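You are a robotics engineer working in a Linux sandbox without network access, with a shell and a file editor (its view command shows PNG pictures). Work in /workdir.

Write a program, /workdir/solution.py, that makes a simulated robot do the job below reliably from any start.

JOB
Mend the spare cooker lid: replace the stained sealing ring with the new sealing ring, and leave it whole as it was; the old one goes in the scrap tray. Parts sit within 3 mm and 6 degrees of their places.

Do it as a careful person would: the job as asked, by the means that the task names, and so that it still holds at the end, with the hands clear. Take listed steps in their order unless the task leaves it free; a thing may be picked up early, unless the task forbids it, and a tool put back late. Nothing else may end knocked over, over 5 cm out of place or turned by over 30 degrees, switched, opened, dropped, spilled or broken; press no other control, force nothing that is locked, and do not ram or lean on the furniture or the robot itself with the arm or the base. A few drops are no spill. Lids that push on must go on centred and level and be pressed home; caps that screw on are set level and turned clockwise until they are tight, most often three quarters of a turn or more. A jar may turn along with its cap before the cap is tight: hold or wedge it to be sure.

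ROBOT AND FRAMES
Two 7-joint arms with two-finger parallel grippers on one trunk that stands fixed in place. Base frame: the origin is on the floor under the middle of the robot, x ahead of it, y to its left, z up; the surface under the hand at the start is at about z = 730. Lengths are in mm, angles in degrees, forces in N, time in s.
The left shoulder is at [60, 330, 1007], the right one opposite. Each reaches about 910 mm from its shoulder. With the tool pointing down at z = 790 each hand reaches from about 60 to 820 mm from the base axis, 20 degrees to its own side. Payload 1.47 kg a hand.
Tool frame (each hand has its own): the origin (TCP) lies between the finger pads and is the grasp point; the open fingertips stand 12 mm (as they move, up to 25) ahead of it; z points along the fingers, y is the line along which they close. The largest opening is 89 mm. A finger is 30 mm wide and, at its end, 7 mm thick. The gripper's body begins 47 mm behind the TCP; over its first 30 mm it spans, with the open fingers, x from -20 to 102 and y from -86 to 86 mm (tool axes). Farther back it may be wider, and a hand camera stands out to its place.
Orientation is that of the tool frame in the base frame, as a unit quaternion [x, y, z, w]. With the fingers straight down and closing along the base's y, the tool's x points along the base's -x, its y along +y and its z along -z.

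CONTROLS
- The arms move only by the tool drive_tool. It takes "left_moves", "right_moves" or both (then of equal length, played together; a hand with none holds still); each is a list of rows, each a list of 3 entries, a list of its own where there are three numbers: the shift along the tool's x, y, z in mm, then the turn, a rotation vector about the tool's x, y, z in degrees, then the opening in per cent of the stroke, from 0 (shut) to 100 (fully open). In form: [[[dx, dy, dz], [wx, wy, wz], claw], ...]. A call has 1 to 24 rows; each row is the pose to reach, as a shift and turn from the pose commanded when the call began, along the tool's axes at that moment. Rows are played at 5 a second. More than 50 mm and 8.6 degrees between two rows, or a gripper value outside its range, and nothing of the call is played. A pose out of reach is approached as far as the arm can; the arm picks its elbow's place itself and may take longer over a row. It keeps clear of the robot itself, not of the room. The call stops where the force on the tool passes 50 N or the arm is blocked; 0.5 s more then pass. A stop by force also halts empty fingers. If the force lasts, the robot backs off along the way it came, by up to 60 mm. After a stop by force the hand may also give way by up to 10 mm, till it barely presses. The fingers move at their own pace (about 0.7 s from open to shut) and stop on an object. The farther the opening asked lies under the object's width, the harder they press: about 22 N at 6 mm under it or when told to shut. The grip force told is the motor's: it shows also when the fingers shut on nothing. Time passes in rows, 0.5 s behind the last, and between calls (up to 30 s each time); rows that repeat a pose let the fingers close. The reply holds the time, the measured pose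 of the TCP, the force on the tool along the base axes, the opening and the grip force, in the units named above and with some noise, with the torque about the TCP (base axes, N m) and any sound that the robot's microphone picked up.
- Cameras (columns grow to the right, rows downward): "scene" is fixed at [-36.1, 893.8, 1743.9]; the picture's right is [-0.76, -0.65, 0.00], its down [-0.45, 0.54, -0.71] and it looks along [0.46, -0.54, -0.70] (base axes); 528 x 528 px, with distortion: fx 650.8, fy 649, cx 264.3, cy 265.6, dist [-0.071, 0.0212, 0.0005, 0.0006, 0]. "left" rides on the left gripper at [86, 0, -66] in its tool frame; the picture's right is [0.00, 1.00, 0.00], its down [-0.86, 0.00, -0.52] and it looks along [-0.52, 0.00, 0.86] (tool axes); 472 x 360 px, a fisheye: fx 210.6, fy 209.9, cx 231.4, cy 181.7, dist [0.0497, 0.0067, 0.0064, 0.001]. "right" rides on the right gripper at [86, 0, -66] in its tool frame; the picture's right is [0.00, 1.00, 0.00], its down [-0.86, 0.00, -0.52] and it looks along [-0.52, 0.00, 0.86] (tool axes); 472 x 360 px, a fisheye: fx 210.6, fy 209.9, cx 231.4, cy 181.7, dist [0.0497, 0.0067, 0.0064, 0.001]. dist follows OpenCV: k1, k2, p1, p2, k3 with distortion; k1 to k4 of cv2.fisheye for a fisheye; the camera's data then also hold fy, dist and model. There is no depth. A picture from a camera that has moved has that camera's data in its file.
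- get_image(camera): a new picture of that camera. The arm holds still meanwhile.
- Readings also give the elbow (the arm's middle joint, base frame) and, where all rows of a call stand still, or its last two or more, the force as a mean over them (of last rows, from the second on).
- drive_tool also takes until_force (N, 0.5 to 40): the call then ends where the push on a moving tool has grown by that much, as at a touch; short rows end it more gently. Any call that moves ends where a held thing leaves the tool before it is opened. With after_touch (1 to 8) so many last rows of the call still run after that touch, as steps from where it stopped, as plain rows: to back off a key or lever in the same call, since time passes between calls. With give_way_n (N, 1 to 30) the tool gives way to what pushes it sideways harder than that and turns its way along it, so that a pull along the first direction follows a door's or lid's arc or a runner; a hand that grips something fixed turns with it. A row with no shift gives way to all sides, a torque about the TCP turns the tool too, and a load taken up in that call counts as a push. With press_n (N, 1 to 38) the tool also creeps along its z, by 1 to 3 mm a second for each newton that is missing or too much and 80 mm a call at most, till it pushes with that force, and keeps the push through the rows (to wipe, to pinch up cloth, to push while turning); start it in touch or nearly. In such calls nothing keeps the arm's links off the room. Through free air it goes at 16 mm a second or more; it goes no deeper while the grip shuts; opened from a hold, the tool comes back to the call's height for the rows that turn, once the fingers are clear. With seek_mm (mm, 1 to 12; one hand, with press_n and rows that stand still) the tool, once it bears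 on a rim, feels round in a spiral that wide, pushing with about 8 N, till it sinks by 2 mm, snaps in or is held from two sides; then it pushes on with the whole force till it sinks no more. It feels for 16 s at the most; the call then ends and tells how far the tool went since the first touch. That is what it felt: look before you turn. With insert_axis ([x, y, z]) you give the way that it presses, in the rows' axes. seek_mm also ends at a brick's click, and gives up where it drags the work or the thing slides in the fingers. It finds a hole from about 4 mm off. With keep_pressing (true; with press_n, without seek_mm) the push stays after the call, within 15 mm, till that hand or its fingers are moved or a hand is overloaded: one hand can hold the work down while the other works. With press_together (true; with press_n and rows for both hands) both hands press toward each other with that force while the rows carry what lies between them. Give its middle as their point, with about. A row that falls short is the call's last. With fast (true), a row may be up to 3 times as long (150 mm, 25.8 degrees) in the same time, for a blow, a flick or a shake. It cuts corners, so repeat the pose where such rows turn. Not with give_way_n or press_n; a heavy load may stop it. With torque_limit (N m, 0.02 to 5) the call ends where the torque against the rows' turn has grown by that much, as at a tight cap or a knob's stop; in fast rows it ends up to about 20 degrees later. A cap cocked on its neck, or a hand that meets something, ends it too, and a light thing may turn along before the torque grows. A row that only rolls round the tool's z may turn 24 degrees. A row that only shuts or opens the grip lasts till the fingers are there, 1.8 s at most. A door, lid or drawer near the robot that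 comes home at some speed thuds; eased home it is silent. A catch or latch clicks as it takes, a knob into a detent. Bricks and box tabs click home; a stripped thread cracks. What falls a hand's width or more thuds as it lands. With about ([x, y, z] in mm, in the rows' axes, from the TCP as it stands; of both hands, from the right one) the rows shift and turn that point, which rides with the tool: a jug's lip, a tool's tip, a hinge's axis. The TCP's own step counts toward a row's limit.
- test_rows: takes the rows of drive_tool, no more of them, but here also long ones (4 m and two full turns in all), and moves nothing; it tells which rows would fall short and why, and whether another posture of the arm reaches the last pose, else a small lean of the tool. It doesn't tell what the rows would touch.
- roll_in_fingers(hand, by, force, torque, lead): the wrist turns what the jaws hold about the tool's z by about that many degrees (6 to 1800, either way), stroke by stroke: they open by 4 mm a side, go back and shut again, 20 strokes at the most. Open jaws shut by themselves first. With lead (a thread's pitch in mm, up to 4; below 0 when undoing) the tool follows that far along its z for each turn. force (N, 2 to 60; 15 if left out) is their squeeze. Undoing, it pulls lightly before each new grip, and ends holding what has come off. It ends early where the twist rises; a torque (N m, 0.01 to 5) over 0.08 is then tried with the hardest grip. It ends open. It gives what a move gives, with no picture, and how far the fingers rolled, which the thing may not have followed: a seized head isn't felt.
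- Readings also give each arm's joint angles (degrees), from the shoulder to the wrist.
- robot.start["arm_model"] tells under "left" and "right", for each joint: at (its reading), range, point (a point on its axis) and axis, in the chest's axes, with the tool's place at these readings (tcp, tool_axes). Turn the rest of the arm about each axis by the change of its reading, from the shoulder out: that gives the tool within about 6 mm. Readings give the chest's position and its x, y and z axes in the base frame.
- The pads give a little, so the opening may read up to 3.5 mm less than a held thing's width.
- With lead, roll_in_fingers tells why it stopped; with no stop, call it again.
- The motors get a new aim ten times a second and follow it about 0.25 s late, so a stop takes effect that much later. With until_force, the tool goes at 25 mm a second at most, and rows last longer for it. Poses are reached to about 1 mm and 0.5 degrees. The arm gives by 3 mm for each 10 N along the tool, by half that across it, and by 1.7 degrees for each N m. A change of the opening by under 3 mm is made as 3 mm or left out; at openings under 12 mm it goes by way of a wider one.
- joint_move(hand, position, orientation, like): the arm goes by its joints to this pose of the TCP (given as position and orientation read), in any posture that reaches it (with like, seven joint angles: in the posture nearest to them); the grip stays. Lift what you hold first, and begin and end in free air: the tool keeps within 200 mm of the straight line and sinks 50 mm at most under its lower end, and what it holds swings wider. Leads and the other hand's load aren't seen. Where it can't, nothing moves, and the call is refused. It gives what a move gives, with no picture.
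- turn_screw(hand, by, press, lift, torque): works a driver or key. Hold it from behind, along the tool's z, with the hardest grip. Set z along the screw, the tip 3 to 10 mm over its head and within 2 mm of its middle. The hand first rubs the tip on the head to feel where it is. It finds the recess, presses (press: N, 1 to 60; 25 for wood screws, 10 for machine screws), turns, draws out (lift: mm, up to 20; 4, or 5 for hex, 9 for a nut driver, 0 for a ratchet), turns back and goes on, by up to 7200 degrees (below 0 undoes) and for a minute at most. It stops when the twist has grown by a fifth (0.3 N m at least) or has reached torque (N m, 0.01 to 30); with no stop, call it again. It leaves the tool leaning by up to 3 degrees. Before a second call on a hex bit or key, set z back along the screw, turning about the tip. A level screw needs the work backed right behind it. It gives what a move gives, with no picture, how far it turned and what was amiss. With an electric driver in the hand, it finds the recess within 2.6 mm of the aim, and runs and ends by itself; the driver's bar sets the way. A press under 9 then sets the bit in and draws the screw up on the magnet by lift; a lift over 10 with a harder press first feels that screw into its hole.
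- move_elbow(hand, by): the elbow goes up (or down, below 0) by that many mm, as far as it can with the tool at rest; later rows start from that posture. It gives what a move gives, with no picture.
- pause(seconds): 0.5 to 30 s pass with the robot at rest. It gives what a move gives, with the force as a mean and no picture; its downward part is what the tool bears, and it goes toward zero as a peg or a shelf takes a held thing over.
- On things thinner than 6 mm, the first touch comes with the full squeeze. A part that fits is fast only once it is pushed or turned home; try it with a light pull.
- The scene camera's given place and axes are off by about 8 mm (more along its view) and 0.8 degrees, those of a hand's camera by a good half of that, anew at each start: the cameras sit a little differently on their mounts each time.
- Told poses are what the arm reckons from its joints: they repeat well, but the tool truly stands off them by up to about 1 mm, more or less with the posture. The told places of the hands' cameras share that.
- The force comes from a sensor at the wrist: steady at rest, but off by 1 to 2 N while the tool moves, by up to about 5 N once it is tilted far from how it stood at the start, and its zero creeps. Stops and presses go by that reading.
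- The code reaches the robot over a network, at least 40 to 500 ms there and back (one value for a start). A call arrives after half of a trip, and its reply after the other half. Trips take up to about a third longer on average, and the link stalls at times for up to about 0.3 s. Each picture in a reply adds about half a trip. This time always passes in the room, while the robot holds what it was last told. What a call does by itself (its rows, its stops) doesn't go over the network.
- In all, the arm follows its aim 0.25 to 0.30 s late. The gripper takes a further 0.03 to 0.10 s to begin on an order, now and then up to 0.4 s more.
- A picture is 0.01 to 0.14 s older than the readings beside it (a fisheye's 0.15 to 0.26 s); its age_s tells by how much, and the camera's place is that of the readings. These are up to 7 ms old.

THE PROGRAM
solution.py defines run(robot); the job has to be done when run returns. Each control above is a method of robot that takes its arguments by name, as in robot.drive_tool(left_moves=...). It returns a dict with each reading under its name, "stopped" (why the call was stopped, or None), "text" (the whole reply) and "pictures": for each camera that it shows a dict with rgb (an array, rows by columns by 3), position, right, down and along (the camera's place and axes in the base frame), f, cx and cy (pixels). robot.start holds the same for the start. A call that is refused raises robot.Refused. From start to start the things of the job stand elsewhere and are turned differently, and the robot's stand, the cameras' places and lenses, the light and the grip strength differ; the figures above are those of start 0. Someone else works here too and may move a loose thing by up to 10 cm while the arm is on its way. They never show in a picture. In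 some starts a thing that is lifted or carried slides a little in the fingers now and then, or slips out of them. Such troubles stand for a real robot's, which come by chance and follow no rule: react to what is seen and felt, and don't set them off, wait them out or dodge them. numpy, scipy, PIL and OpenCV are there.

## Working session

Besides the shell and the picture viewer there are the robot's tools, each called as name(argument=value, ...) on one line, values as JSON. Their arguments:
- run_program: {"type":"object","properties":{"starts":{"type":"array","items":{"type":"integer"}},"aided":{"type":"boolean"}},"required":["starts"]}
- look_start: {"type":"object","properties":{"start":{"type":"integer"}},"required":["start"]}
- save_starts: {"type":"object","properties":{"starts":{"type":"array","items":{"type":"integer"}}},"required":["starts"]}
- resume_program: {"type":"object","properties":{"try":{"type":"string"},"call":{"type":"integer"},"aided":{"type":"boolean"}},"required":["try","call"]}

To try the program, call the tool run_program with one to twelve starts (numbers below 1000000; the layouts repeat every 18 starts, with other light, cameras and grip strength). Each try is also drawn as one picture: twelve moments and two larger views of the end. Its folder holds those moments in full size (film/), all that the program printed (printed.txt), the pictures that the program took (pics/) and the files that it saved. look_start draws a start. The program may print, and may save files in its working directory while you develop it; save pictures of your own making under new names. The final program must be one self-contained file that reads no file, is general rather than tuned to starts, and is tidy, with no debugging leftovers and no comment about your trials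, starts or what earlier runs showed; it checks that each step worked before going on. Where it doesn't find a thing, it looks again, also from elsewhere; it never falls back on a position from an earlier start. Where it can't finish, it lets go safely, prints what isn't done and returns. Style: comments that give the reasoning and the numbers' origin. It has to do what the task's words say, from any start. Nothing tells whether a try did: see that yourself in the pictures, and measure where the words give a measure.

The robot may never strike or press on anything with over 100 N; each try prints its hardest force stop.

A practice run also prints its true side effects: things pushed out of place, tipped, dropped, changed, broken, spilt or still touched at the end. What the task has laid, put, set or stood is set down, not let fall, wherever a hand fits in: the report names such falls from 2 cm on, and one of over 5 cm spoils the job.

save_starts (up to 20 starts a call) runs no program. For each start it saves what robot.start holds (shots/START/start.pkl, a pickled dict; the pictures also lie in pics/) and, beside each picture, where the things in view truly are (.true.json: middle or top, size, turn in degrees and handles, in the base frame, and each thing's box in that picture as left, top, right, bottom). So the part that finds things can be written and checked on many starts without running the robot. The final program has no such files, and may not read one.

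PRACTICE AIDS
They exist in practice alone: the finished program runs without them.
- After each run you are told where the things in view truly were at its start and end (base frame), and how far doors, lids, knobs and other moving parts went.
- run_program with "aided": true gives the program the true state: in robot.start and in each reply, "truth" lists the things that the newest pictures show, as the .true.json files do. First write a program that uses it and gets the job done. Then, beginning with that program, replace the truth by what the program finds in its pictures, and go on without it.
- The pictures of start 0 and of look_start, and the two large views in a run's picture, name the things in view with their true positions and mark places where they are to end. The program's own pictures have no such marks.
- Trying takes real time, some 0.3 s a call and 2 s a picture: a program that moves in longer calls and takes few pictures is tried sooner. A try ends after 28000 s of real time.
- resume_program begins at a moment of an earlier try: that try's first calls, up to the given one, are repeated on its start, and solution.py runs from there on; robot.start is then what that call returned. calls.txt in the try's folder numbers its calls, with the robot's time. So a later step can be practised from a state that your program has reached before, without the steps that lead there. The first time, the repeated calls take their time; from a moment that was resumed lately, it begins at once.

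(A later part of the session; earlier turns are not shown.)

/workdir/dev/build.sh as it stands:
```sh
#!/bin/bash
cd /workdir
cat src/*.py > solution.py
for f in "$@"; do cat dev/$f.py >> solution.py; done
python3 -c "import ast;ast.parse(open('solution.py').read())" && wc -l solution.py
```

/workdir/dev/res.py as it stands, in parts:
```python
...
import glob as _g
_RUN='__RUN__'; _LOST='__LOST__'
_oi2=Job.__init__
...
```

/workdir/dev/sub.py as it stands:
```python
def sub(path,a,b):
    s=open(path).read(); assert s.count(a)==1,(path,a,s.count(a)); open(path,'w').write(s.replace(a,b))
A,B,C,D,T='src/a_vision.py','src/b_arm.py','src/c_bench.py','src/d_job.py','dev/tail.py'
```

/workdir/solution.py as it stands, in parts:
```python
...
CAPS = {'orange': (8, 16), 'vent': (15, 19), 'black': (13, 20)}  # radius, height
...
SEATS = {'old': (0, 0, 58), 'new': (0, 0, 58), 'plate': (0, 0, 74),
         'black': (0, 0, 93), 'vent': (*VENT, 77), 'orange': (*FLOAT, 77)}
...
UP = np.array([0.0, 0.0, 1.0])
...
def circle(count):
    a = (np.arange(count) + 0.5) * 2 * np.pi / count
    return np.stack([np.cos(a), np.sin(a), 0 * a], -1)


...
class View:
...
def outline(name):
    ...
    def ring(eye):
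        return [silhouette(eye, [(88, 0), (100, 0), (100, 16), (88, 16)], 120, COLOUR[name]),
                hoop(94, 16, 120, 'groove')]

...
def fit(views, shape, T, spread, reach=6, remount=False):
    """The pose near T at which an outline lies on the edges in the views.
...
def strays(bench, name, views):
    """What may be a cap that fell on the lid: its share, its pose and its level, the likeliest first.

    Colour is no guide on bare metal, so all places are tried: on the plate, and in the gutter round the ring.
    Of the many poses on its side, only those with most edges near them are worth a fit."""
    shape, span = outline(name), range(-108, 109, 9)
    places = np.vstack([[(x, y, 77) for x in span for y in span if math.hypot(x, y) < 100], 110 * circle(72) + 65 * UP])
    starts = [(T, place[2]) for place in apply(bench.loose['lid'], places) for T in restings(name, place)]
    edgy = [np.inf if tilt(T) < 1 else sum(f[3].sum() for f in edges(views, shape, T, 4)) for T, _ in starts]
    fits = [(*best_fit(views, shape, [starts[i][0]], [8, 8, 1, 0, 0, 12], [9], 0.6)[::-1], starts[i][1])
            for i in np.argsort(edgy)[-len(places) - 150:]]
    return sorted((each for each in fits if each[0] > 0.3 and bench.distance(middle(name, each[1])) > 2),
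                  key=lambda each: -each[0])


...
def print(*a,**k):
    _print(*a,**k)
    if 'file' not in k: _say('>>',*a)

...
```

run_program(starts=[78,79,80,81,82,83,84,85,86,87], aided=true)

```text
start 78: the program ran to its end; ended at 483 s after 251 calls; force stops 0; side effects: none; picture: runs/041_start78/film.png
truly, at the start (base frame, mm): new sealing ring middle [569.0, 266.0, 738.0], turned -51.0 degrees; liner plate middle [600.0, -60.0, 814.0], turned -90.0 degrees; liner retaining cap middle [600.0, -60.0, 833.0], turned -90.0 degrees; vent shield middle [600.0, -4.0, 817.0], turned -90.0 degrees; float valve cap middle [640.0, -100.0, 815.0], turned -90.0 degrees; stained sealing ring middle [600.0, -60.0, 796.0], turned -90.0 degrees; scrap top [648.0, -337.0, 734.0], turned -83.0 degrees; scrap tray middle [648.0, -337.0, 740.0], turned -83.0 degrees; spare cooker lid middle [600.0, -60.0, 787.0], turned -90.0 degrees
truly, at the end (base frame, mm): new sealing ring middle [599.0, -60.0, 796.0], turned -52.0 degrees; liner plate middle [600.0, -61.0, 814.0], turned -90.0 degrees; liner retaining cap middle [599.0, -60.0, 833.0], turned -90.0 degrees; vent shield middle [599.0, -4.0, 817.0], turned -89.0 degrees; float valve cap middle [639.0, -100.0, 815.0], turned -87.0 degrees; stained sealing ring middle [649.0, -336.0, 742.0], turned -84.0 degrees; scrap top [648.0, -337.0, 734.0], turned -83.0 degrees
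DROPPED ('vent', False)
vent shield: it is not in the hand; trying again
The lid has its new ring and is whole again; the stained ring is in the scrap tray.

start 79: the program ran to its end; ended at 527 s after 266 calls; force stops 0; side effects: none; picture: runs/041_start79/film.png
truly, at the start (base frame, mm): new sealing ring middle [655.0, 289.0, 738.0], turned -82.0 degrees; liner plate middle [650.0, -10.0, 814.0], turned -90.0 degrees; liner retaining cap middle [650.0, -10.0, 833.0], turned -90.0 degrees; vent shield middle [650.0, 46.0, 817.0], turned -90.0 degrees; float valve cap middle [690.0, -50.0, 815.0], turned -90.0 degrees; stained sealing ring middle [650.0, -10.0, 796.0], turned -90.0 degrees; scrap top [610.0, -275.0, 734.0], turned -86.0 degrees; scrap tray middle [610.0, -275.0, 740.0], turned -86.0 degrees; spare cooker lid middle [650.0, -10.0, 787.0], turned -90.0 degrees
truly, at the end (base frame, mm): new sealing ring middle [649.0, -9.0, 796.0], turned -83.0 degrees; liner plate middle [649.0, -8.0, 814.0], turned -90.0 degrees; liner retaining cap middle [649.0, -9.0, 833.0], turned -90.0 degrees; vent shield middle [648.0, 47.0, 817.0], turned -76.0 degrees; float valve cap middle [689.0, -49.0, 815.0], turned -86.0 degrees; stained sealing ring middle [611.0, -274.0, 742.0], turned -87.0 degrees; scrap top [610.0, -275.0, 734.0], turned -86.0 degrees
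DROPPED ('vent', True)
vent shield: it is not in the hand; trying again
The lid has its new ring and is whole again; the stained ring is in the scrap tray.

start 80: the program ran to its end; ended at 610 s after 324 calls; force stops 0; side effects: none; picture: runs/041_start80/film.png
truly, at the start (base frame, mm): new sealing ring middle [555.0, 283.0, 738.0], turned -5.0 degrees; liner plate middle [600.0, -60.0, 814.0], turned -90.0 degrees; liner retaining cap middle [600.0, -60.0, 833.0], turned -90.0 degrees; vent shield middle [600.0, -4.0, 817.0], turned -90.0 degrees; float valve cap middle [640.0, -100.0, 815.0], turned -90.0 degrees; stained sealing ring middle [600.0, -60.0, 796.0], turned -90.0 degrees; scrap top [582.0, -371.0, 734.0], turned -67.0 degrees; spare cooker lid middle [600.0, -60.0, 787.0], turned -90.0 degrees; scrap tray middle [582.0, -371.0, 740.0], turned -67.0 degrees
truly, at the end (base frame, mm): new sealing ring middle [599.0, -61.0, 796.0], turned -6.0 degrees; liner plate middle [599.0, -60.0, 814.0], turned -89.0 degrees; liner retaining cap middle [599.0, -60.0, 833.0], turned -90.0 degrees; vent shield middle [599.0, -4.0, 817.0], turned -85.0 degrees; float valve cap middle [639.0, -100.0, 815.0], turned -89.0 degrees; stained sealing ring middle [581.0, -370.0, 742.0], turned -66.0 degrees; scrap top [582.0, -371.0, 734.0], turned -67.0 degrees
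DROPPED ('vent', False)
vent shield: it is not in the hand; trying again
liner plate: the liner plate is not where it was; trying again
The lid has its new ring and is whole again; the stained ring is in the scrap tray.

start 81: the program ran to its end; ended at 528 s after 260 calls; force stops 0; side effects: none; picture: runs/041_start81/film.png
truly, at the start (base frame, mm): new sealing ring middle [452.0, 265.0, 738.0], turned -103.0 degrees; liner plate middle [550.0, -10.0, 814.0], turned -90.0 degrees; liner retaining cap middle [550.0, -10.0, 833.0], turned -90.0 degrees; vent shield middle [550.0, 46.0, 817.0], turned -90.0 degrees; float valve cap middle [590.0, -50.0, 815.0], turned -90.0 degrees; stained sealing ring middle [550.0, -10.0, 796.0], turned -90.0 degrees; scrap top [488.0, -319.0, 734.0], turned -84.0 degrees; scrap tray middle [488.0, -319.0, 740.0], turned -84.0 degrees; spare cooker lid middle [550.0, -10.0, 787.0], turned -90.0 degrees
truly, at the end (base frame, mm): new sealing ring middle [548.0, -11.0, 796.0], turned -103.0 degrees; liner plate middle [549.0, -10.0, 814.0], turned -89.0 degrees; liner retaining cap middle [549.0, -10.0, 833.0], turned -84.0 degrees; vent shield middle [548.0, 46.0, 817.0], turned -89.0 degrees; float valve cap middle [589.0, -50.0, 815.0], turned -89.0 degrees; stained sealing ring middle [489.0, -317.0, 742.0], turned -85.0 degrees; scrap top [488.0, -319.0, 734.0], turned -84.0 degrees
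DROPPED ('black', False)
retaining cap: it is not in the hand; trying again
vent shield: the vent shield is not where it was; trying again
The lid has its new ring and is whole again; the stained ring is in the scrap tray.

start 82: the program ran to its end; ended at 506 s after 275 calls; force stops 0; side effects: none; picture: runs/041_start82/film.png
truly, at the start (base frame, mm): new sealing ring middle [477.0, 329.0, 738.0], turned -66.0 degrees; liner plate middle [600.0, 40.0, 814.0], turned -90.0 degrees; liner retaining cap middle [600.0, 40.0, 833.0], turned -90.0 degrees; vent shield middle [600.0, 96.0, 817.0], turned -90.0 degrees; float valve cap middle [640.0, 0.0, 815.0], turned -90.0 degrees; stained sealing ring middle [600.0, 40.0, 796.0], turned -90.0 degrees; scrap top [550.0, -255.0, 734.0], turned -89.0 degrees; spare cooker lid middle [600.0, 40.0, 787.0], turned -90.0 degrees; scrap tray middle [550.0, -255.0, 740.0], turned -89.0 degrees
truly, at the end (base frame, mm): new sealing ring middle [598.0, 40.0, 796.0], turned -66.0 degrees; liner plate middle [599.0, 40.0, 814.0], turned -90.0 degrees; liner retaining cap middle [599.0, 41.0, 833.0], turned -77.0 degrees; vent shield middle [599.0, 97.0, 817.0], turned 178.0 degrees; float valve cap middle [639.0, 1.0, 815.0], turned -92.0 degrees; stained sealing ring middle [550.0, -257.0, 742.0], turned -89.0 degrees; scrap top [550.0, -255.0, 734.0], turned -89.0 degrees
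DROPPED ('black', True)
retaining cap: it is not in the hand; trying again
vent shield: the vent shield is not where it was; trying again
The lid has its new ring and is whole again; the stained ring is in the scrap tray.

start 83: the program ran to its end; ended at 598 s after 320 calls; force stops 0; side effects: none; picture: runs/041_start83/film.png
truly, at the start (base frame, mm): new sealing ring middle [623.0, 304.0, 738.0], turned 56.0 degrees; liner plate middle [650.0, -10.0, 814.0], turned -90.0 degrees; liner retaining cap middle [650.0, -10.0, 833.0], turned -90.0 degrees; vent shield middle [650.0, 46.0, 817.0], turned -90.0 degrees; float valve cap middle [690.0, -50.0, 815.0], turned -90.0 degrees; stained sealing ring middle [650.0, -10.0, 796.0], turned -90.0 degrees; scrap top [584.0, -309.0, 734.0], turned -61.0 degrees; scrap tray middle [584.0, -309.0, 740.0], turned -61.0 degrees; spare cooker lid middle [650.0, -10.0, 787.0], turned -90.0 degrees
truly, at the end (base frame, mm): new sealing ring middle [648.0, -9.0, 796.0], turned 56.0 degrees; liner plate middle [649.0, -9.0, 814.0], turned -90.0 degrees; liner retaining cap middle [649.0, -9.0, 833.0], turned -90.0 degrees; vent shield middle [649.0, 47.0, 817.0], turned -117.0 degrees; float valve cap middle [689.0, -49.0, 815.0], turned -92.0 degrees; stained sealing ring middle [586.0, -312.0, 742.0], turned -62.0 degrees; scrap top [584.0, -309.0, 734.0], turned -61.0 degrees
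DROPPED ('vent', False)
vent shield: it is not in the hand; trying again
The lid has its new ring and is whole again; the stained ring is in the scrap tray.

start 84: the program ran to its end; ended at 187 s after 94 calls; force stops 0; side effects: none; picture: runs/041_start84/film.png
truly, at the start (base frame, mm): new sealing ring middle [586.0, 318.0, 738.0], turned 67.0 degrees; liner plate middle [600.0, 40.0, 814.0], turned -90.0 degrees; liner retaining cap middle [600.0, 40.0, 833.0], turned -90.0 degrees; vent shield middle [600.0, 96.0, 817.0], turned -90.0 degrees; float valve cap middle [640.0, 0.0, 815.0], turned -90.0 degrees; stained sealing ring middle [600.0, 40.0, 796.0], turned -90.0 degrees; scrap top [515.0, -245.0, 734.0], turned -91.0 degrees; scrap tray middle [515.0, -245.0, 740.0], turned -91.0 degrees; spare cooker lid middle [600.0, 40.0, 787.0], turned -90.0 degrees
truly, at the end (base frame, mm): new sealing ring middle [586.0, 318.0, 738.0], turned 67.0 degrees; liner plate middle [600.0, 40.0, 814.0], turned -90.0 degrees; liner retaining cap middle [600.0, 40.0, 833.0], turned -90.0 degrees; vent shield middle [600.0, 96.0, 817.0], turned -90.0 degrees; float valve cap middle [603.0, 44.0, 851.0], turned -94.0 degrees; stained sealing ring middle [600.0, 40.0, 796.0], turned -90.0 degrees; scrap top [515.0, -245.0, 734.0], turned -91.0 degrees
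DROPPED ('orange', False)
float valve cap: it is not in the hand; trying again
Stopped: the float valve cap is nowhere to be seen. Not done: take off the float valve cap, take off the vent shield, take off the retaining cap, take off the liner plate, scrap the stained ring, put on the new ring, put on the liner plate, put on the retaining cap, put on the vent shield, put on the float valve cap, look it all over

start 85: the program ran to its end; ended at 492 s after 235 calls; force stops 0; side effects: none; picture: runs/041_start85/film.png
truly, at the start (base frame, mm): new sealing ring middle [524.0, 314.0, 738.0], turned -59.0 degrees; liner plate middle [600.0, -10.0, 814.0], turned -90.0 degrees; liner retaining cap middle [600.0, -10.0, 833.0], turned -90.0 degrees; vent shield middle [600.0, 46.0, 817.0], turned -90.0 degrees; float valve cap middle [640.0, -50.0, 815.0], turned -90.0 degrees; stained sealing ring middle [600.0, -10.0, 796.0], turned -90.0 degrees; scrap top [587.0, -283.0, 734.0], turned -82.0 degrees; spare cooker lid middle [600.0, -10.0, 787.0], turned -90.0 degrees; scrap tray middle [587.0, -283.0, 740.0], turned -82.0 degrees
truly, at the end (base frame, mm): new sealing ring middle [599.0, -10.0, 796.0], turned -58.0 degrees; liner plate middle [599.0, -10.0, 814.0], turned -90.0 degrees; liner retaining cap middle [599.0, -10.0, 833.0], turned -89.0 degrees; vent shield middle [599.0, 46.0, 817.0], turned -85.0 degrees; float valve cap middle [639.0, -50.0, 815.0], turned -83.0 degrees; stained sealing ring middle [588.0, -282.0, 742.0], turned -83.0 degrees; scrap top [587.0, -283.0, 734.0], turned -82.0 degrees
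The lid has its new ring and is whole again; the stained ring is in the scrap tray.

start 86: the program ran to its end; ended at 911 s after 459 calls; force stops 0; side effects: none; picture: runs/041_start86/film.png
truly, at the start (base frame, mm): new sealing ring middle [437.0, 282.0, 738.0], turned 59.0 degrees; liner plate middle [550.0, -10.0, 814.0], turned -90.0 degrees; liner retaining cap middle [550.0, -10.0, 833.0], turned -90.0 degrees; vent shield middle [550.0, 46.0, 817.0], turned -90.0 degrees; float valve cap middle [590.0, -50.0, 815.0], turned -90.0 degrees; stained sealing ring middle [550.0, -10.0, 796.0], turned -90.0 degrees; scrap top [449.0, -278.0, 734.0], turned -90.0 degrees; spare cooker lid middle [550.0, -10.0, 787.0], turned -90.0 degrees; scrap tray middle [449.0, -278.0, 740.0], turned -90.0 degrees; leaflet middle [822.0, 45.0, 863.0], turned -97.0 degrees
truly, at the end (base frame, mm): new sealing ring middle [549.0, -10.0, 796.0], turned 59.0 degrees; liner plate middle [550.0, -11.0, 814.0], turned -90.0 degrees; liner retaining cap middle [549.0, -9.0, 833.0], turned -90.0 degrees; vent shield middle [549.0, 47.0, 817.0], turned -147.0 degrees; float valve cap middle [589.0, -49.0, 815.0], turned -90.0 degrees; stained sealing ring middle [450.0, -280.0, 742.0], turned 1.0 degrees; scrap top [449.0, -278.0, 734.0], turned -90.0 degrees
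float valve cap: it is not in the hand; trying again
liner plate: it is not in the hand; trying again
DROPPED ('vent', True)
vent shield: it is not in the hand; trying again
vent shield: it has slid in the hand; trying again
The lid has its new ring and is whole again; the stained ring is in the scrap tray.

start 87: the program ran to its end; ended at 507 s after 244 calls; force stops 0; side effects: none; picture: runs/041_start87/film.png
truly, at the start (base frame, mm): new sealing ring middle [614.0, 411.0, 738.0], turned 104.0 degrees; liner plate middle [700.0, 90.0, 814.0], turned -90.0 degrees; liner retaining cap middle [700.0, 90.0, 833.0], turned -90.0 degrees; vent shield middle [700.0, 146.0, 817.0], turned -90.0 degrees; float valve cap middle [740.0, 50.0, 815.0], turned -90.0 degrees; stained sealing ring middle [700.0, 90.0, 796.0], turned -90.0 degrees; scrap top [712.0, -200.0, 734.0], turned -80.0 degrees; spare cooker lid middle [700.0, 90.0, 787.0], turned -90.0 degrees; scrap tray middle [712.0, -200.0, 740.0], turned -80.0 degrees
truly, at the end (base frame, mm): new sealing ring middle [699.0, 90.0, 796.0], turned 104.0 degrees; liner plate middle [699.0, 91.0, 814.0], turned -90.0 degrees; liner retaining cap middle [699.0, 91.0, 833.0], turned -90.0 degrees; vent shield middle [699.0, 147.0, 817.0], turned -92.0 degrees; float valve cap middle [739.0, 50.0, 815.0], turned -89.0 degrees; stained sealing ring middle [711.0, -200.0, 742.0], turned -79.0 degrees; scrap top [712.0, -200.0, 734.0], turned -80.0 degrees
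The lid has its new ring and is whole again; the stained ring is in the scrap tray.
```

```bash
cd /workdir; python3 - <<'E'
exec(open('dev/sub.py').read())
sub(D,'''    Colour is no guide on bare metal, so all places are tried: on the plate, and in the gutter round the ring.
    Of the many poses on its side, only those with most edges near them are worth a fit."""
    shape, span = outline(name), range(-108, 109, 9)
    places = np.vstack([[(x, y, 77) for x in span for y in span if math.hypot(x, y) < 100], 110 * circle(72) + 65 * UP])
''','''    Colour is no guide on bare metal, so all places are tried: on the plate, in the gutter round the ring, and on
    the other caps. Of the many poses on its side, only those with most edges near them are worth a fit."""
    shape, span = outline(name), range(-108, 109, 9)
    places = [(x, y, 77) for x in span for y in span if math.hypot(x, y) < 100] + list(110 * circle(72) + 65 * UP)
    places += [SEATS[cap] + CAPS[cap][1] * UP for cap in CAPS if cap in bench.seated]
''')
E
awk 'length>120' src/*.py; dev/build.sh tail res; sed -i 's/__RUN__/041_start84/; s/__LOST__/orange/' solution.py; tail -4 runs/041_start84/calls.txt; grep -n -A4 DROPPED runs/041_start84/log.txt | cut -c1-120; ls runs/041_start84/*.pkl | tail -1
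```

```text
1690 solution.py
91 182.1 s get_image
92 184.6 s drive_tool
93 185.6 s drive_tool
94 186.5 s joint_move
79:>> DROPPED ('orange', False) 602,44,902
80-46 88s l jaws<check_held p=602.5,43.9,901.5 f=0.1,-0.3,-0.3 w=24.8 t=0 j7=-7 ey=261 sp=26   
81->> float valve cap: it is not in the hand; trying again
82-47 90s l hop<travel p=605.9,42.1,964.8 f=-0.1,0.1,0.0 w=88.8 t=0 j7=4 ey=258 sp=19   
83-48 pic peek<sightings<search  
runs/041_start84/091_peek_sightings.pkl
```

resume_program(try="041_start84", call=91, aided=true)

```text
start 84: the program ran to its end; ended at 620 s after 229 calls; force stops 0; side effects: none; picture: runs/042_start84/film.png
truly, at the start (base frame, mm): new sealing ring middle [586.0, 318.0, 738.0], turned 67.0 degrees; liner plate middle [600.0, 40.0, 814.0], turned -90.0 degrees; liner retaining cap middle [600.0, 40.0, 833.0], turned -90.0 degrees; vent shield middle [600.0, 96.0, 817.0], turned -90.0 degrees; float valve cap middle [640.0, 0.0, 815.0], turned -90.0 degrees; stained sealing ring middle [600.0, 40.0, 796.0], turned -90.0 degrees; scrap top [515.0, -245.0, 734.0], turned -91.0 degrees; scrap tray middle [515.0, -245.0, 740.0], turned -91.0 degrees; spare cooker lid middle [600.0, 40.0, 787.0], turned -90.0 degrees
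truly, at the end (base frame, mm): new sealing ring middle [599.0, 40.0, 796.0], turned 68.0 degrees; liner plate middle [600.0, 39.0, 814.0], turned -90.0 degrees; liner retaining cap middle [599.0, 40.0, 833.0], turned -90.0 degrees; vent shield middle [599.0, 96.0, 817.0], turned -90.0 degrees; float valve cap middle [639.0, 0.0, 815.0], turned -97.0 degrees; stained sealing ring middle [516.0, -243.0, 742.0], turned -91.0 degrees; scrap top [515.0, -245.0, 734.0], turned -91.0 degrees
The lid has its new ring and is whole again; the stained ring is in the scrap tray.
```

```bash
cd /workdir; cp -r src dev/src_v11; dev/build.sh; awk 'length>120' solution.py; grep -n -i -E "truth|start[0-9]|trial|debug|pickle|open\(|_say|harness" solution.py; diff dev/solution_v7_clean.py solution.py | grep '^>' | cut -c3-; python3 - <<'E'
import ast,re
s=open('/workdir/solution.py').read(); t=ast.parse(s)
names=[n.name for n in ast.walk(t) if isinstance(n,(ast.FunctionDef,ast.ClassDef))]+[x.id for n in t.body if isinstance(n,ast.Assign) for x in ast.walk(n.targets[0]) if isinstance(x,ast.Name)]
print('unused:',[n for n in names if len(re.findall(r'\b'+n+r'\b',s))<2])
E
```

```text
1594 solution.py
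    if near_groove(bench, name, T):
        return best_fit(views, ring_top(name), [T], FREE, [4])
def near_groove(bench, name, T):
    """Whether this is a ring that sits round the lid's wall, or rides on it."""
    return name in RINGS and apart(T, bench.seat(name)) < 12


def sits(bench, name, T):
    """Whether a part is on its seat. The task allows 3; a ring with one side on the lid's wall leans by 2."""
    return name in SEATS and apart(T, bench.seat(name)) < 2.8 and tilt(T) < (1.2 if name in RINGS else 3)


    Colour is no guide on bare metal, so all places are tried: on the plate, in the gutter round the ring, and on
    the other caps. Of the many poses on its side, only those with most edges near them are worth a fit."""
    places = [(x, y, 77) for x in span for y in span if math.hypot(x, y) < 100] + list(110 * circle(72) + 65 * UP)
    places += [SEATS[cap] + CAPS[cap][1] * UP for cap in CAPS if cap in bench.seated]
def breadth(name, grip):
    """How wide a part is between the fingers; a cap on its side may be taken by its ends."""
    return CAPS[name][1] if name in CAPS and abs(grip[2, 1]) > 0.7 else WIDTH[name]


    these caps topple, so it settles on its next face. Where no such grip fits, it is taken any other way, even by
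    its ends, and first laid at a station, with its top pointing along the station's heading."""
    turns, grips, ends, costs = range(0, 360, 90 if lying else 20), [], [], []
        width = breadth(name, T[:3, :3].T @ axes)
        grip = inv(T) @ pose(middle(name, T) + axes @ [aside, 0, ahead - fingertip(width)], axes)
        lowest = min(apply(end, hand_points(width))[:, 2].min() - 1.5,
        self.hold = None     # the part's pose in the tool's frame
        self.width = None    # and its width between the fingers
        self.tried = []      # tool poses that were tried since a part was last taken
        if self.held and abs(self.arm.width - self.width) > 5.5:  # the pads give by up to 3.5 mm
            self.arm.jaws(self.width + 9)  # a cap that was squeezed up behind the pads must not ride along
        bar = FAINT if name in CAPS else SURE[name] - 0.1 * (name == 'lid')  # from low down, a ring hides its rim
        if sure < bar or (level and abs(T[2, 3] - before[2, 3]) > 5):
        if sits(bench, name, T):
        sources, widths = self.bench.things()[name] @ grips, np.array([breadth(name, grip) for grip in grips])
        spares, cramps = (14, 7), np.array([[0], [1.5]]).repeat(len(grips), 1)  # wide open is liked better
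        for width in set(widths):
            cramps[:, widths == width] += [self.cramp(sources[widths == width], width + s, name) for s in spares]
        for T in self.tried:  # a look or a grip that failed is tried again from another side
            cramps += 1.5 * (sources[:, :3, 0] @ T[:3, 0] > math.cos(math.radians(25)))
            cost = costs[a, e, g] + self.cramp(ends[e, g], widths[g] + 9, name)
                best = self.arms[a], grips[g], widths[g] + spares[cramps[:, g].argmin()], ends[e, g] @ inv(grips[g])
            self.tried.append(planned @ grip)
        arrived, self.width = apart(arm.tool, T @ grip) < 3, breadth(name, grip)
        if not arrived or abs(arm.width - self.width) > 5.5:
            self.hold[1, 3] -= middle(name, self.hold)[1]  # the jaws centre it
        if near_groove(bench, name, T):
        self.tried.clear()
        self.held = None
        self.withdraw(self.width + 9)
        touched = arm.feel(raised(self.tool_for(goal), -20), 2, 1.5)
        early = arm.tool[2, 3] - self.tool_for(goal)[2, 3]
        if not touched or early > 9:
            else:  # something lies there, or the part has slid down in the fingers: the next try allows for both
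                self.hold = inv(arm.tool) @ raised(arm.tool @ self.hold, -early * (name in CAPS))
        costs += np.minimum(self.cramp(tools, self.width + 9, self.held), 20)
        """Seen from above, a ring shows its lean; a plate that hangs on something looks off the lid's middle."""
        view = self.inspect_lid()
        shape, spread = (ring_top(name), FREE) if name in RINGS else (lambda eye: [hoop(94.2, 3, 120, 'metal')], FLAT)
        T, sure = best_fit([view], shape, [self.bench.seat(name)], spread, [4])
        if sure < SURE[name] or not sits(self.bench, name, T):
unused: ['run']
```

run_program(starts=[2400,2401,2402,2403,2404,2405,2406,2407,2408,2409,2410,2411])

```text
start 2400: the program ran to its end; ended at 456 s after 236 calls; force stops 0; side effects: none; picture: runs/043_start2400/film.png
truly, at the start (base frame, mm): new sealing ring middle [569.0, 266.0, 738.0], turned -51.0 degrees; liner plate middle [600.0, -60.0, 814.0], turned -90.0 degrees; liner retaining cap middle [600.0, -60.0, 833.0], turned -90.0 degrees; vent shield middle [600.0, -4.0, 817.0], turned -90.0 degrees; float valve cap middle [640.0, -100.0, 815.0], turned -90.0 degrees; stained sealing ring middle [600.0, -60.0, 796.0], turned -90.0 degrees; scrap top [648.0, -337.0, 734.0], turned -83.0 degrees; spare cooker lid middle [600.0, -60.0, 787.0], turned -90.0 degrees; scrap tray middle [648.0, -337.0, 740.0], turned -83.0 degrees
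truly, at the end (base frame, mm): new sealing ring middle [598.0, -60.0, 796.0], turned -51.0 degrees; liner plate middle [599.0, -60.0, 814.0], turned -90.0 degrees; liner retaining cap middle [599.0, -60.0, 833.0], turned -90.0 degrees; vent shield middle [599.0, -4.0, 817.0], turned -86.0 degrees; float valve cap middle [639.0, -100.0, 815.0], turned -89.0 degrees; stained sealing ring middle [648.0, -336.0, 742.0], turned -83.0 degrees; scrap top [648.0, -337.0, 734.0], turned -83.0 degrees
The lid has its new ring and is whole again; the stained ring is in the scrap tray.

start 2401: the program ran to its end; ended at 499 s after 244 calls; force stops 0; side effects: none; picture: runs/043_start2401/film.png
truly, at the start (base frame, mm): new sealing ring middle [655.0, 289.0, 738.0], turned -82.0 degrees; liner plate middle [650.0, -10.0, 814.0], turned -90.0 degrees; liner retaining cap middle [650.0, -10.0, 833.0], turned -90.0 degrees; vent shield middle [650.0, 46.0, 817.0], turned -90.0 degrees; float valve cap middle [690.0, -50.0, 815.0], turned -90.0 degrees; stained sealing ring middle [650.0, -10.0, 796.0], turned -90.0 degrees; scrap top [610.0, -276.0, 734.0], turned -86.0 degrees; spare cooker lid middle [650.0, -10.0, 787.0], turned -90.0 degrees
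truly, at the end (base frame, mm): new sealing ring middle [649.0, -10.0, 796.0], turned -83.0 degrees; liner plate middle [649.0, -10.0, 814.0], turned -91.0 degrees; liner retaining cap middle [649.0, -10.0, 833.0], turned -90.0 degrees; vent shield middle [649.0, 46.0, 817.0], turned -91.0 degrees; float valve cap middle [689.0, -50.0, 815.0], turned -86.0 degrees; stained sealing ring middle [610.0, -274.0, 742.0], turned -87.0 degrees; scrap top [610.0, -276.0, 734.0], turned -86.0 degrees
The lid has its new ring and is whole again; the stained ring is in the scrap tray.

start 2402: the program ran to its end; ended at 473 s after 258 calls; force stops 0; side effects: none; picture: runs/043_start2402/film.png
truly, at the start (base frame, mm): new sealing ring middle [555.0, 283.0, 738.0], turned -5.0 degrees; liner plate middle [600.0, -60.0, 814.0], turned -90.0 degrees; liner retaining cap middle [600.0, -60.0, 833.0], turned -90.0 degrees; vent shield middle [600.0, -4.0, 817.0], turned -90.0 degrees; float valve cap middle [640.0, -100.0, 815.0], turned -90.0 degrees; stained sealing ring middle [600.0, -60.0, 796.0], turned -90.0 degrees; scrap top [582.0, -371.0, 734.0], turned -67.0 degrees; spare cooker lid middle [600.0, -60.0, 787.0], turned -90.0 degrees; scrap tray middle [582.0, -371.0, 740.0], turned -67.0 degrees
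truly, at the end (base frame, mm): new sealing ring middle [599.0, -60.0, 796.0], turned -4.0 degrees; liner plate middle [600.0, -60.0, 814.0], turned -90.0 degrees; liner retaining cap middle [599.0, -60.0, 833.0], turned -101.0 degrees; vent shield middle [599.0, -4.0, 817.0], turned -81.0 degrees; float valve cap middle [640.0, -100.0, 815.0], turned -89.0 degrees; stained sealing ring middle [583.0, -371.0, 742.0], turned -67.0 degrees; scrap top [582.0, -371.0, 734.0], turned -67.0 degrees
new ring: it is not in the hand; trying again
The lid has its new ring and is whole again; the stained ring is in the scrap tray.

start 2403: the program ran to its end; ended at 454 s after 225 calls; force stops 0; side effects: none; picture: runs/043_start2403/film.png
truly, at the start (base frame, mm): new sealing ring middle [452.0, 265.0, 738.0], turned -103.0 degrees; liner plate middle [550.0, -10.0, 814.0], turned -90.0 degrees; liner retaining cap middle [550.0, -10.0, 833.0], turned -90.0 degrees; vent shield middle [550.0, 46.0, 817.0], turned -90.0 degrees; float valve cap middle [590.0, -50.0, 815.0], turned -90.0 degrees; stained sealing ring middle [550.0, -10.0, 796.0], turned -90.0 degrees; scrap top [488.0, -319.0, 734.0], turned -84.0 degrees; scrap tray middle [488.0, -319.0, 740.0], turned -84.0 degrees; spare cooker lid middle [550.0, -10.0, 787.0], turned -90.0 degrees
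truly, at the end (base frame, mm): new sealing ring middle [548.0, -12.0, 796.0], turned -102.0 degrees; liner plate middle [549.0, -11.0, 814.0], turned -89.0 degrees; liner retaining cap middle [549.0, -11.0, 833.0], turned -89.0 degrees; vent shield middle [549.0, 45.0, 817.0], turned -95.0 degrees; float valve cap middle [589.0, -51.0, 815.0], turned -89.0 degrees; stained sealing ring middle [488.0, -317.0, 742.0], turned -85.0 degrees; scrap top [488.0, -319.0, 734.0], turned -84.0 degrees
The lid has its new ring and is whole again; the stained ring is in the scrap tray.

start 2404: the program ran to its end; ended at 461 s after 238 calls; force stops 0; side effects: none; picture: runs/043_start2404/film.png
truly, at the start (base frame, mm): new sealing ring middle [477.0, 329.0, 738.0], turned -66.0 degrees; liner plate middle [600.0, 40.0, 814.0], turned -90.0 degrees; liner retaining cap middle [600.0, 40.0, 833.0], turned -90.0 degrees; vent shield middle [600.0, 96.0, 817.0], turned -90.0 degrees; float valve cap middle [640.0, 0.0, 815.0], turned -90.0 degrees; stained sealing ring middle [600.0, 40.0, 796.0], turned -90.0 degrees; scrap top [550.0, -255.0, 734.0], turned -89.0 degrees; scrap tray middle [550.0, -255.0, 740.0], turned -89.0 degrees; spare cooker lid middle [600.0, 40.0, 787.0], turned -90.0 degrees
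truly, at the end (base frame, mm): new sealing ring middle [598.0, 40.0, 796.0], turned -66.0 degrees; liner plate middle [599.0, 40.0, 814.0], turned -89.0 degrees; liner retaining cap middle [599.0, 41.0, 833.0], turned -90.0 degrees; vent shield middle [598.0, 97.0, 817.0], turned -90.0 degrees; float valve cap middle [639.0, 1.0, 815.0], turned -91.0 degrees; stained sealing ring middle [551.0, -253.0, 742.0], turned -90.0 degrees; scrap top [550.0, -255.0, 734.0], turned -89.0 degrees
The lid has its new ring and is whole again; the stained ring is in the scrap tray.

start 2405: the program ran to its end; ended at 466 s after 242 calls; force stops 0; side effects: none; picture: runs/043_start2405/film.png
truly, at the start (base frame, mm): new sealing ring middle [623.0, 304.0, 738.0], turned 56.0 degrees; liner plate middle [650.0, -10.0, 814.0], turned -90.0 degrees; liner retaining cap middle [650.0, -10.0, 833.0], turned -90.0 degrees; vent shield middle [650.0, 46.0, 817.0], turned -90.0 degrees; float valve cap middle [690.0, -50.0, 815.0], turned -90.0 degrees; stained sealing ring middle [650.0, -10.0, 796.0], turned -90.0 degrees; scrap top [584.0, -309.0, 734.0], turned -61.0 degrees; spare cooker lid middle [650.0, -10.0, 787.0], turned -90.0 degrees; scrap tray middle [584.0, -309.0, 740.0], turned -61.0 degrees
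truly, at the end (base frame, mm): new sealing ring middle [649.0, -10.0, 796.0], turned 56.0 degrees; liner plate middle [649.0, -11.0, 814.0], turned -90.0 degrees; liner retaining cap middle [649.0, -9.0, 833.0], turned -89.0 degrees; vent shield middle [648.0, 47.0, 817.0], turned -90.0 degrees; float valve cap middle [689.0, -49.0, 815.0], turned -91.0 degrees; stained sealing ring middle [583.0, -308.0, 742.0], turned -63.0 degrees; scrap top [584.0, -309.0, 734.0], turned -61.0 degrees
The lid has its new ring and is whole again; the stained ring is in the scrap tray.

start 2406: the program ran to its end; ended at 455 s after 255 calls; force stops 0; side effects: none; picture: runs/043_start2406/film.png
truly, at the start (base frame, mm): new sealing ring middle [586.0, 318.0, 738.0], turned 67.0 degrees; liner plate middle [600.0, 40.0, 814.0], turned -90.0 degrees; liner retaining cap middle [600.0, 40.0, 833.0], turned -90.0 degrees; vent shield middle [600.0, 96.0, 817.0], turned -90.0 degrees; float valve cap middle [640.0, 0.0, 815.0], turned -90.0 degrees; stained sealing ring middle [600.0, 40.0, 796.0], turned -90.0 degrees; scrap top [515.0, -245.0, 734.0], turned -91.0 degrees; scrap tray middle [515.0, -245.0, 740.0], turned -91.0 degrees; spare cooker lid middle [600.0, 40.0, 787.0], turned -90.0 degrees
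truly, at the end (base frame, mm): new sealing ring middle [599.0, 42.0, 796.0], turned 64.0 degrees; liner plate middle [599.0, 42.0, 814.0], turned -90.0 degrees; liner retaining cap middle [599.0, 42.0, 833.0], turned -90.0 degrees; vent shield middle [599.0, 98.0, 817.0], turned -95.0 degrees; float valve cap middle [639.0, 2.0, 815.0], turned -91.0 degrees; stained sealing ring middle [515.0, -247.0, 742.0], turned -91.0 degrees; scrap top [515.0, -245.0, 734.0], turned -91.0 degrees
new ring: the new ring is not where it was; trying again
The lid has its new ring and is whole again; the stained ring is in the scrap tray.

start 2407: the program ran to its end; ended at 659 s after 345 calls; force stops 0; side effects: none; picture: runs/043_start2407/film.png
truly, at the start (base frame, mm): new sealing ring middle [524.0, 314.0, 738.0], turned -60.0 degrees; liner plate middle [600.0, -10.0, 814.0], turned -90.0 degrees; liner retaining cap middle [600.0, -10.0, 833.0], turned -90.0 degrees; vent shield middle [600.0, 46.0, 817.0], turned -90.0 degrees; float valve cap middle [640.0, -50.0, 815.0], turned -90.0 degrees; stained sealing ring middle [600.0, -10.0, 796.0], turned -90.0 degrees; scrap top [587.0, -283.0, 734.0], turned -82.0 degrees; spare cooker lid middle [600.0, -10.0, 787.0], turned -90.0 degrees; scrap tray middle [587.0, -283.0, 740.0], turned -82.0 degrees
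truly, at the end (base frame, mm): new sealing ring middle [599.0, -12.0, 796.0], turned -69.0 degrees; liner plate middle [600.0, -11.0, 814.0], turned -90.0 degrees; liner retaining cap middle [600.0, -11.0, 833.0], turned -90.0 degrees; vent shield middle [600.0, 45.0, 817.0], turned -87.0 degrees; float valve cap middle [640.0, -51.0, 815.0], turned -88.0 degrees; stained sealing ring middle [590.0, -285.0, 742.0], turned 8.0 degrees; scrap top [587.0, -283.0, 734.0], turned -82.0 degrees
liner plate: it is not in the hand; trying again
new ring: it is not in the hand; trying again
new ring: it is not in the hand; trying again
vent shield: the vent shield is not where it was; trying again
The lid has its new ring and is whole again; the stained ring is in the scrap tray.

start 2408: the program ran to its end; ended at 467 s after 240 calls; force stops 0; side effects: none; picture: runs/043_start2408/film.png
truly, at the start (base frame, mm): new sealing ring middle [437.0, 282.0, 738.0], turned 59.0 degrees; liner plate middle [550.0, -10.0, 814.0], turned -90.0 degrees; liner retaining cap middle [550.0, -10.0, 833.0], turned -90.0 degrees; vent shield middle [550.0, 46.0, 817.0], turned -90.0 degrees; float valve cap middle [590.0, -50.0, 815.0], turned -90.0 degrees; stained sealing ring middle [550.0, -10.0, 796.0], turned -90.0 degrees; scrap top [449.0, -278.0, 734.0], turned -90.0 degrees; spare cooker lid middle [550.0, -10.0, 787.0], turned -90.0 degrees; scrap tray middle [449.0, -278.0, 740.0], turned -90.0 degrees
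truly, at the end (base frame, mm): new sealing ring middle [550.0, -11.0, 796.0], turned 59.0 degrees; liner plate middle [550.0, -11.0, 814.0], turned -90.0 degrees; liner retaining cap middle [549.0, -11.0, 833.0], turned -90.0 degrees; vent shield middle [549.0, 45.0, 817.0], turned -100.0 degrees; float valve cap middle [590.0, -51.0, 815.0], turned -88.0 degrees; stained sealing ring middle [449.0, -282.0, 742.0], turned -91.0 degrees; scrap top [449.0, -278.0, 734.0], turned -90.0 degrees
liner plate: it is not in the hand; trying again
The lid has its new ring and is whole again; the stained ring is in the scrap tray.

start 2409: the program ran to its end; ended at 537 s after 243 calls; force stops 0; side effects: none; picture: runs/043_start2409/film.png
truly, at the start (base frame, mm): new sealing ring middle [614.0, 411.0, 738.0], turned 104.0 degrees; liner plate middle [700.0, 90.0, 814.0], turned -90.0 degrees; liner retaining cap middle [700.0, 90.0, 833.0], turned -90.0 degrees; vent shield middle [700.0, 146.0, 817.0], turned -90.0 degrees; float valve cap middle [740.0, 50.0, 815.0], turned -90.0 degrees; stained sealing ring middle [700.0, 90.0, 796.0], turned -90.0 degrees; scrap top [712.0, -200.0, 734.0], turned -80.0 degrees
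truly, at the end (base frame, mm): new sealing ring middle [699.0, 90.0, 796.0], turned 104.0 degrees; liner plate middle [699.0, 91.0, 814.0], turned -90.0 degrees; liner retaining cap middle [699.0, 91.0, 833.0], turned -90.0 degrees; vent shield middle [699.0, 147.0, 817.0], turned -90.0 degrees; float valve cap middle [739.0, 50.0, 815.0], turned -89.0 degrees; stained sealing ring middle [712.0, -200.0, 742.0], turned -71.0 degrees; scrap top [712.0, -200.0, 734.0], turned -80.0 degrees
The lid has its new ring and is whole again; the stained ring is in the scrap tray.

start 2410: the program ran to its end; ended at 474 s after 232 calls; force stops 0; side effects: none; picture: runs/043_start2410/film.png
truly, at the start (base frame, mm): new sealing ring middle [600.0, 266.0, 738.0], turned -54.0 degrees; liner plate middle [550.0, -60.0, 814.0], turned -90.0 degrees; liner retaining cap middle [550.0, -60.0, 833.0], turned -90.0 degrees; vent shield middle [550.0, -4.0, 817.0], turned -90.0 degrees; float valve cap middle [590.0, -100.0, 815.0], turned -90.0 degrees; stained sealing ring middle [550.0, -60.0, 796.0], turned -90.0 degrees; scrap top [550.0, -354.0, 734.0], turned -102.0 degrees; scrap tray middle [550.0, -354.0, 740.0], turned -102.0 degrees; spare cooker lid middle [550.0, -60.0, 787.0], turned -90.0 degrees; leaflet middle [838.0, -152.0, 863.0], turned -83.0 degrees
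truly, at the end (base frame, mm): new sealing ring middle [549.0, -61.0, 796.0], turned -55.0 degrees; liner plate middle [548.0, -60.0, 814.0], turned -90.0 degrees; liner retaining cap middle [549.0, -60.0, 833.0], turned -90.0 degrees; vent shield middle [549.0, -4.0, 817.0], turned -87.0 degrees; float valve cap middle [589.0, -100.0, 815.0], turned -90.0 degrees; stained sealing ring middle [551.0, -353.0, 742.0], turned -102.0 degrees; scrap top [550.0, -354.0, 734.0], turned -102.0 degrees
The lid has its new ring and is whole again; the stained ring is in the scrap tray.

start 2411: the program ran to its end; ended at 728 s after 329 calls; force stops 0; side effects: none; picture: runs/043_start2411/film.png
truly, at the start (base frame, mm): new sealing ring middle [592.0, 391.0, 738.0], turned 179.0 degrees; liner plate middle [650.0, 90.0, 814.0], turned -90.0 degrees; liner retaining cap middle [650.0, 90.0, 833.0], turned -90.0 degrees; vent shield middle [650.0, 146.0, 817.0], turned -90.0 degrees; float valve cap middle [690.0, 50.0, 815.0], turned -90.0 degrees; stained sealing ring middle [650.0, 90.0, 796.0], turned -90.0 degrees; scrap top [692.0, -221.0, 734.0], turned -103.0 degrees; spare cooker lid middle [650.0, 90.0, 787.0], turned -90.0 degrees; scrap tray middle [692.0, -221.0, 740.0], turned -103.0 degrees
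truly, at the end (base frame, mm): new sealing ring middle [648.0, 89.0, 796.0], turned 177.0 degrees; liner plate middle [649.0, 90.0, 814.0], turned -90.0 degrees; liner retaining cap middle [648.0, 90.0, 833.0], turned 164.0 degrees; vent shield middle [648.0, 146.0, 817.0], turned -90.0 degrees; float valve cap middle [688.0, 50.0, 815.0], turned -87.0 degrees; stained sealing ring middle [692.0, -220.0, 742.0], turned -132.0 degrees; scrap top [692.0, -221.0, 734.0], turned -103.0 degrees
retaining cap: it is not in the hand; trying again
new ring: it is not in the hand; trying again
The lid has its new ring and is whole again; the stained ring is in the scrap tray.
```

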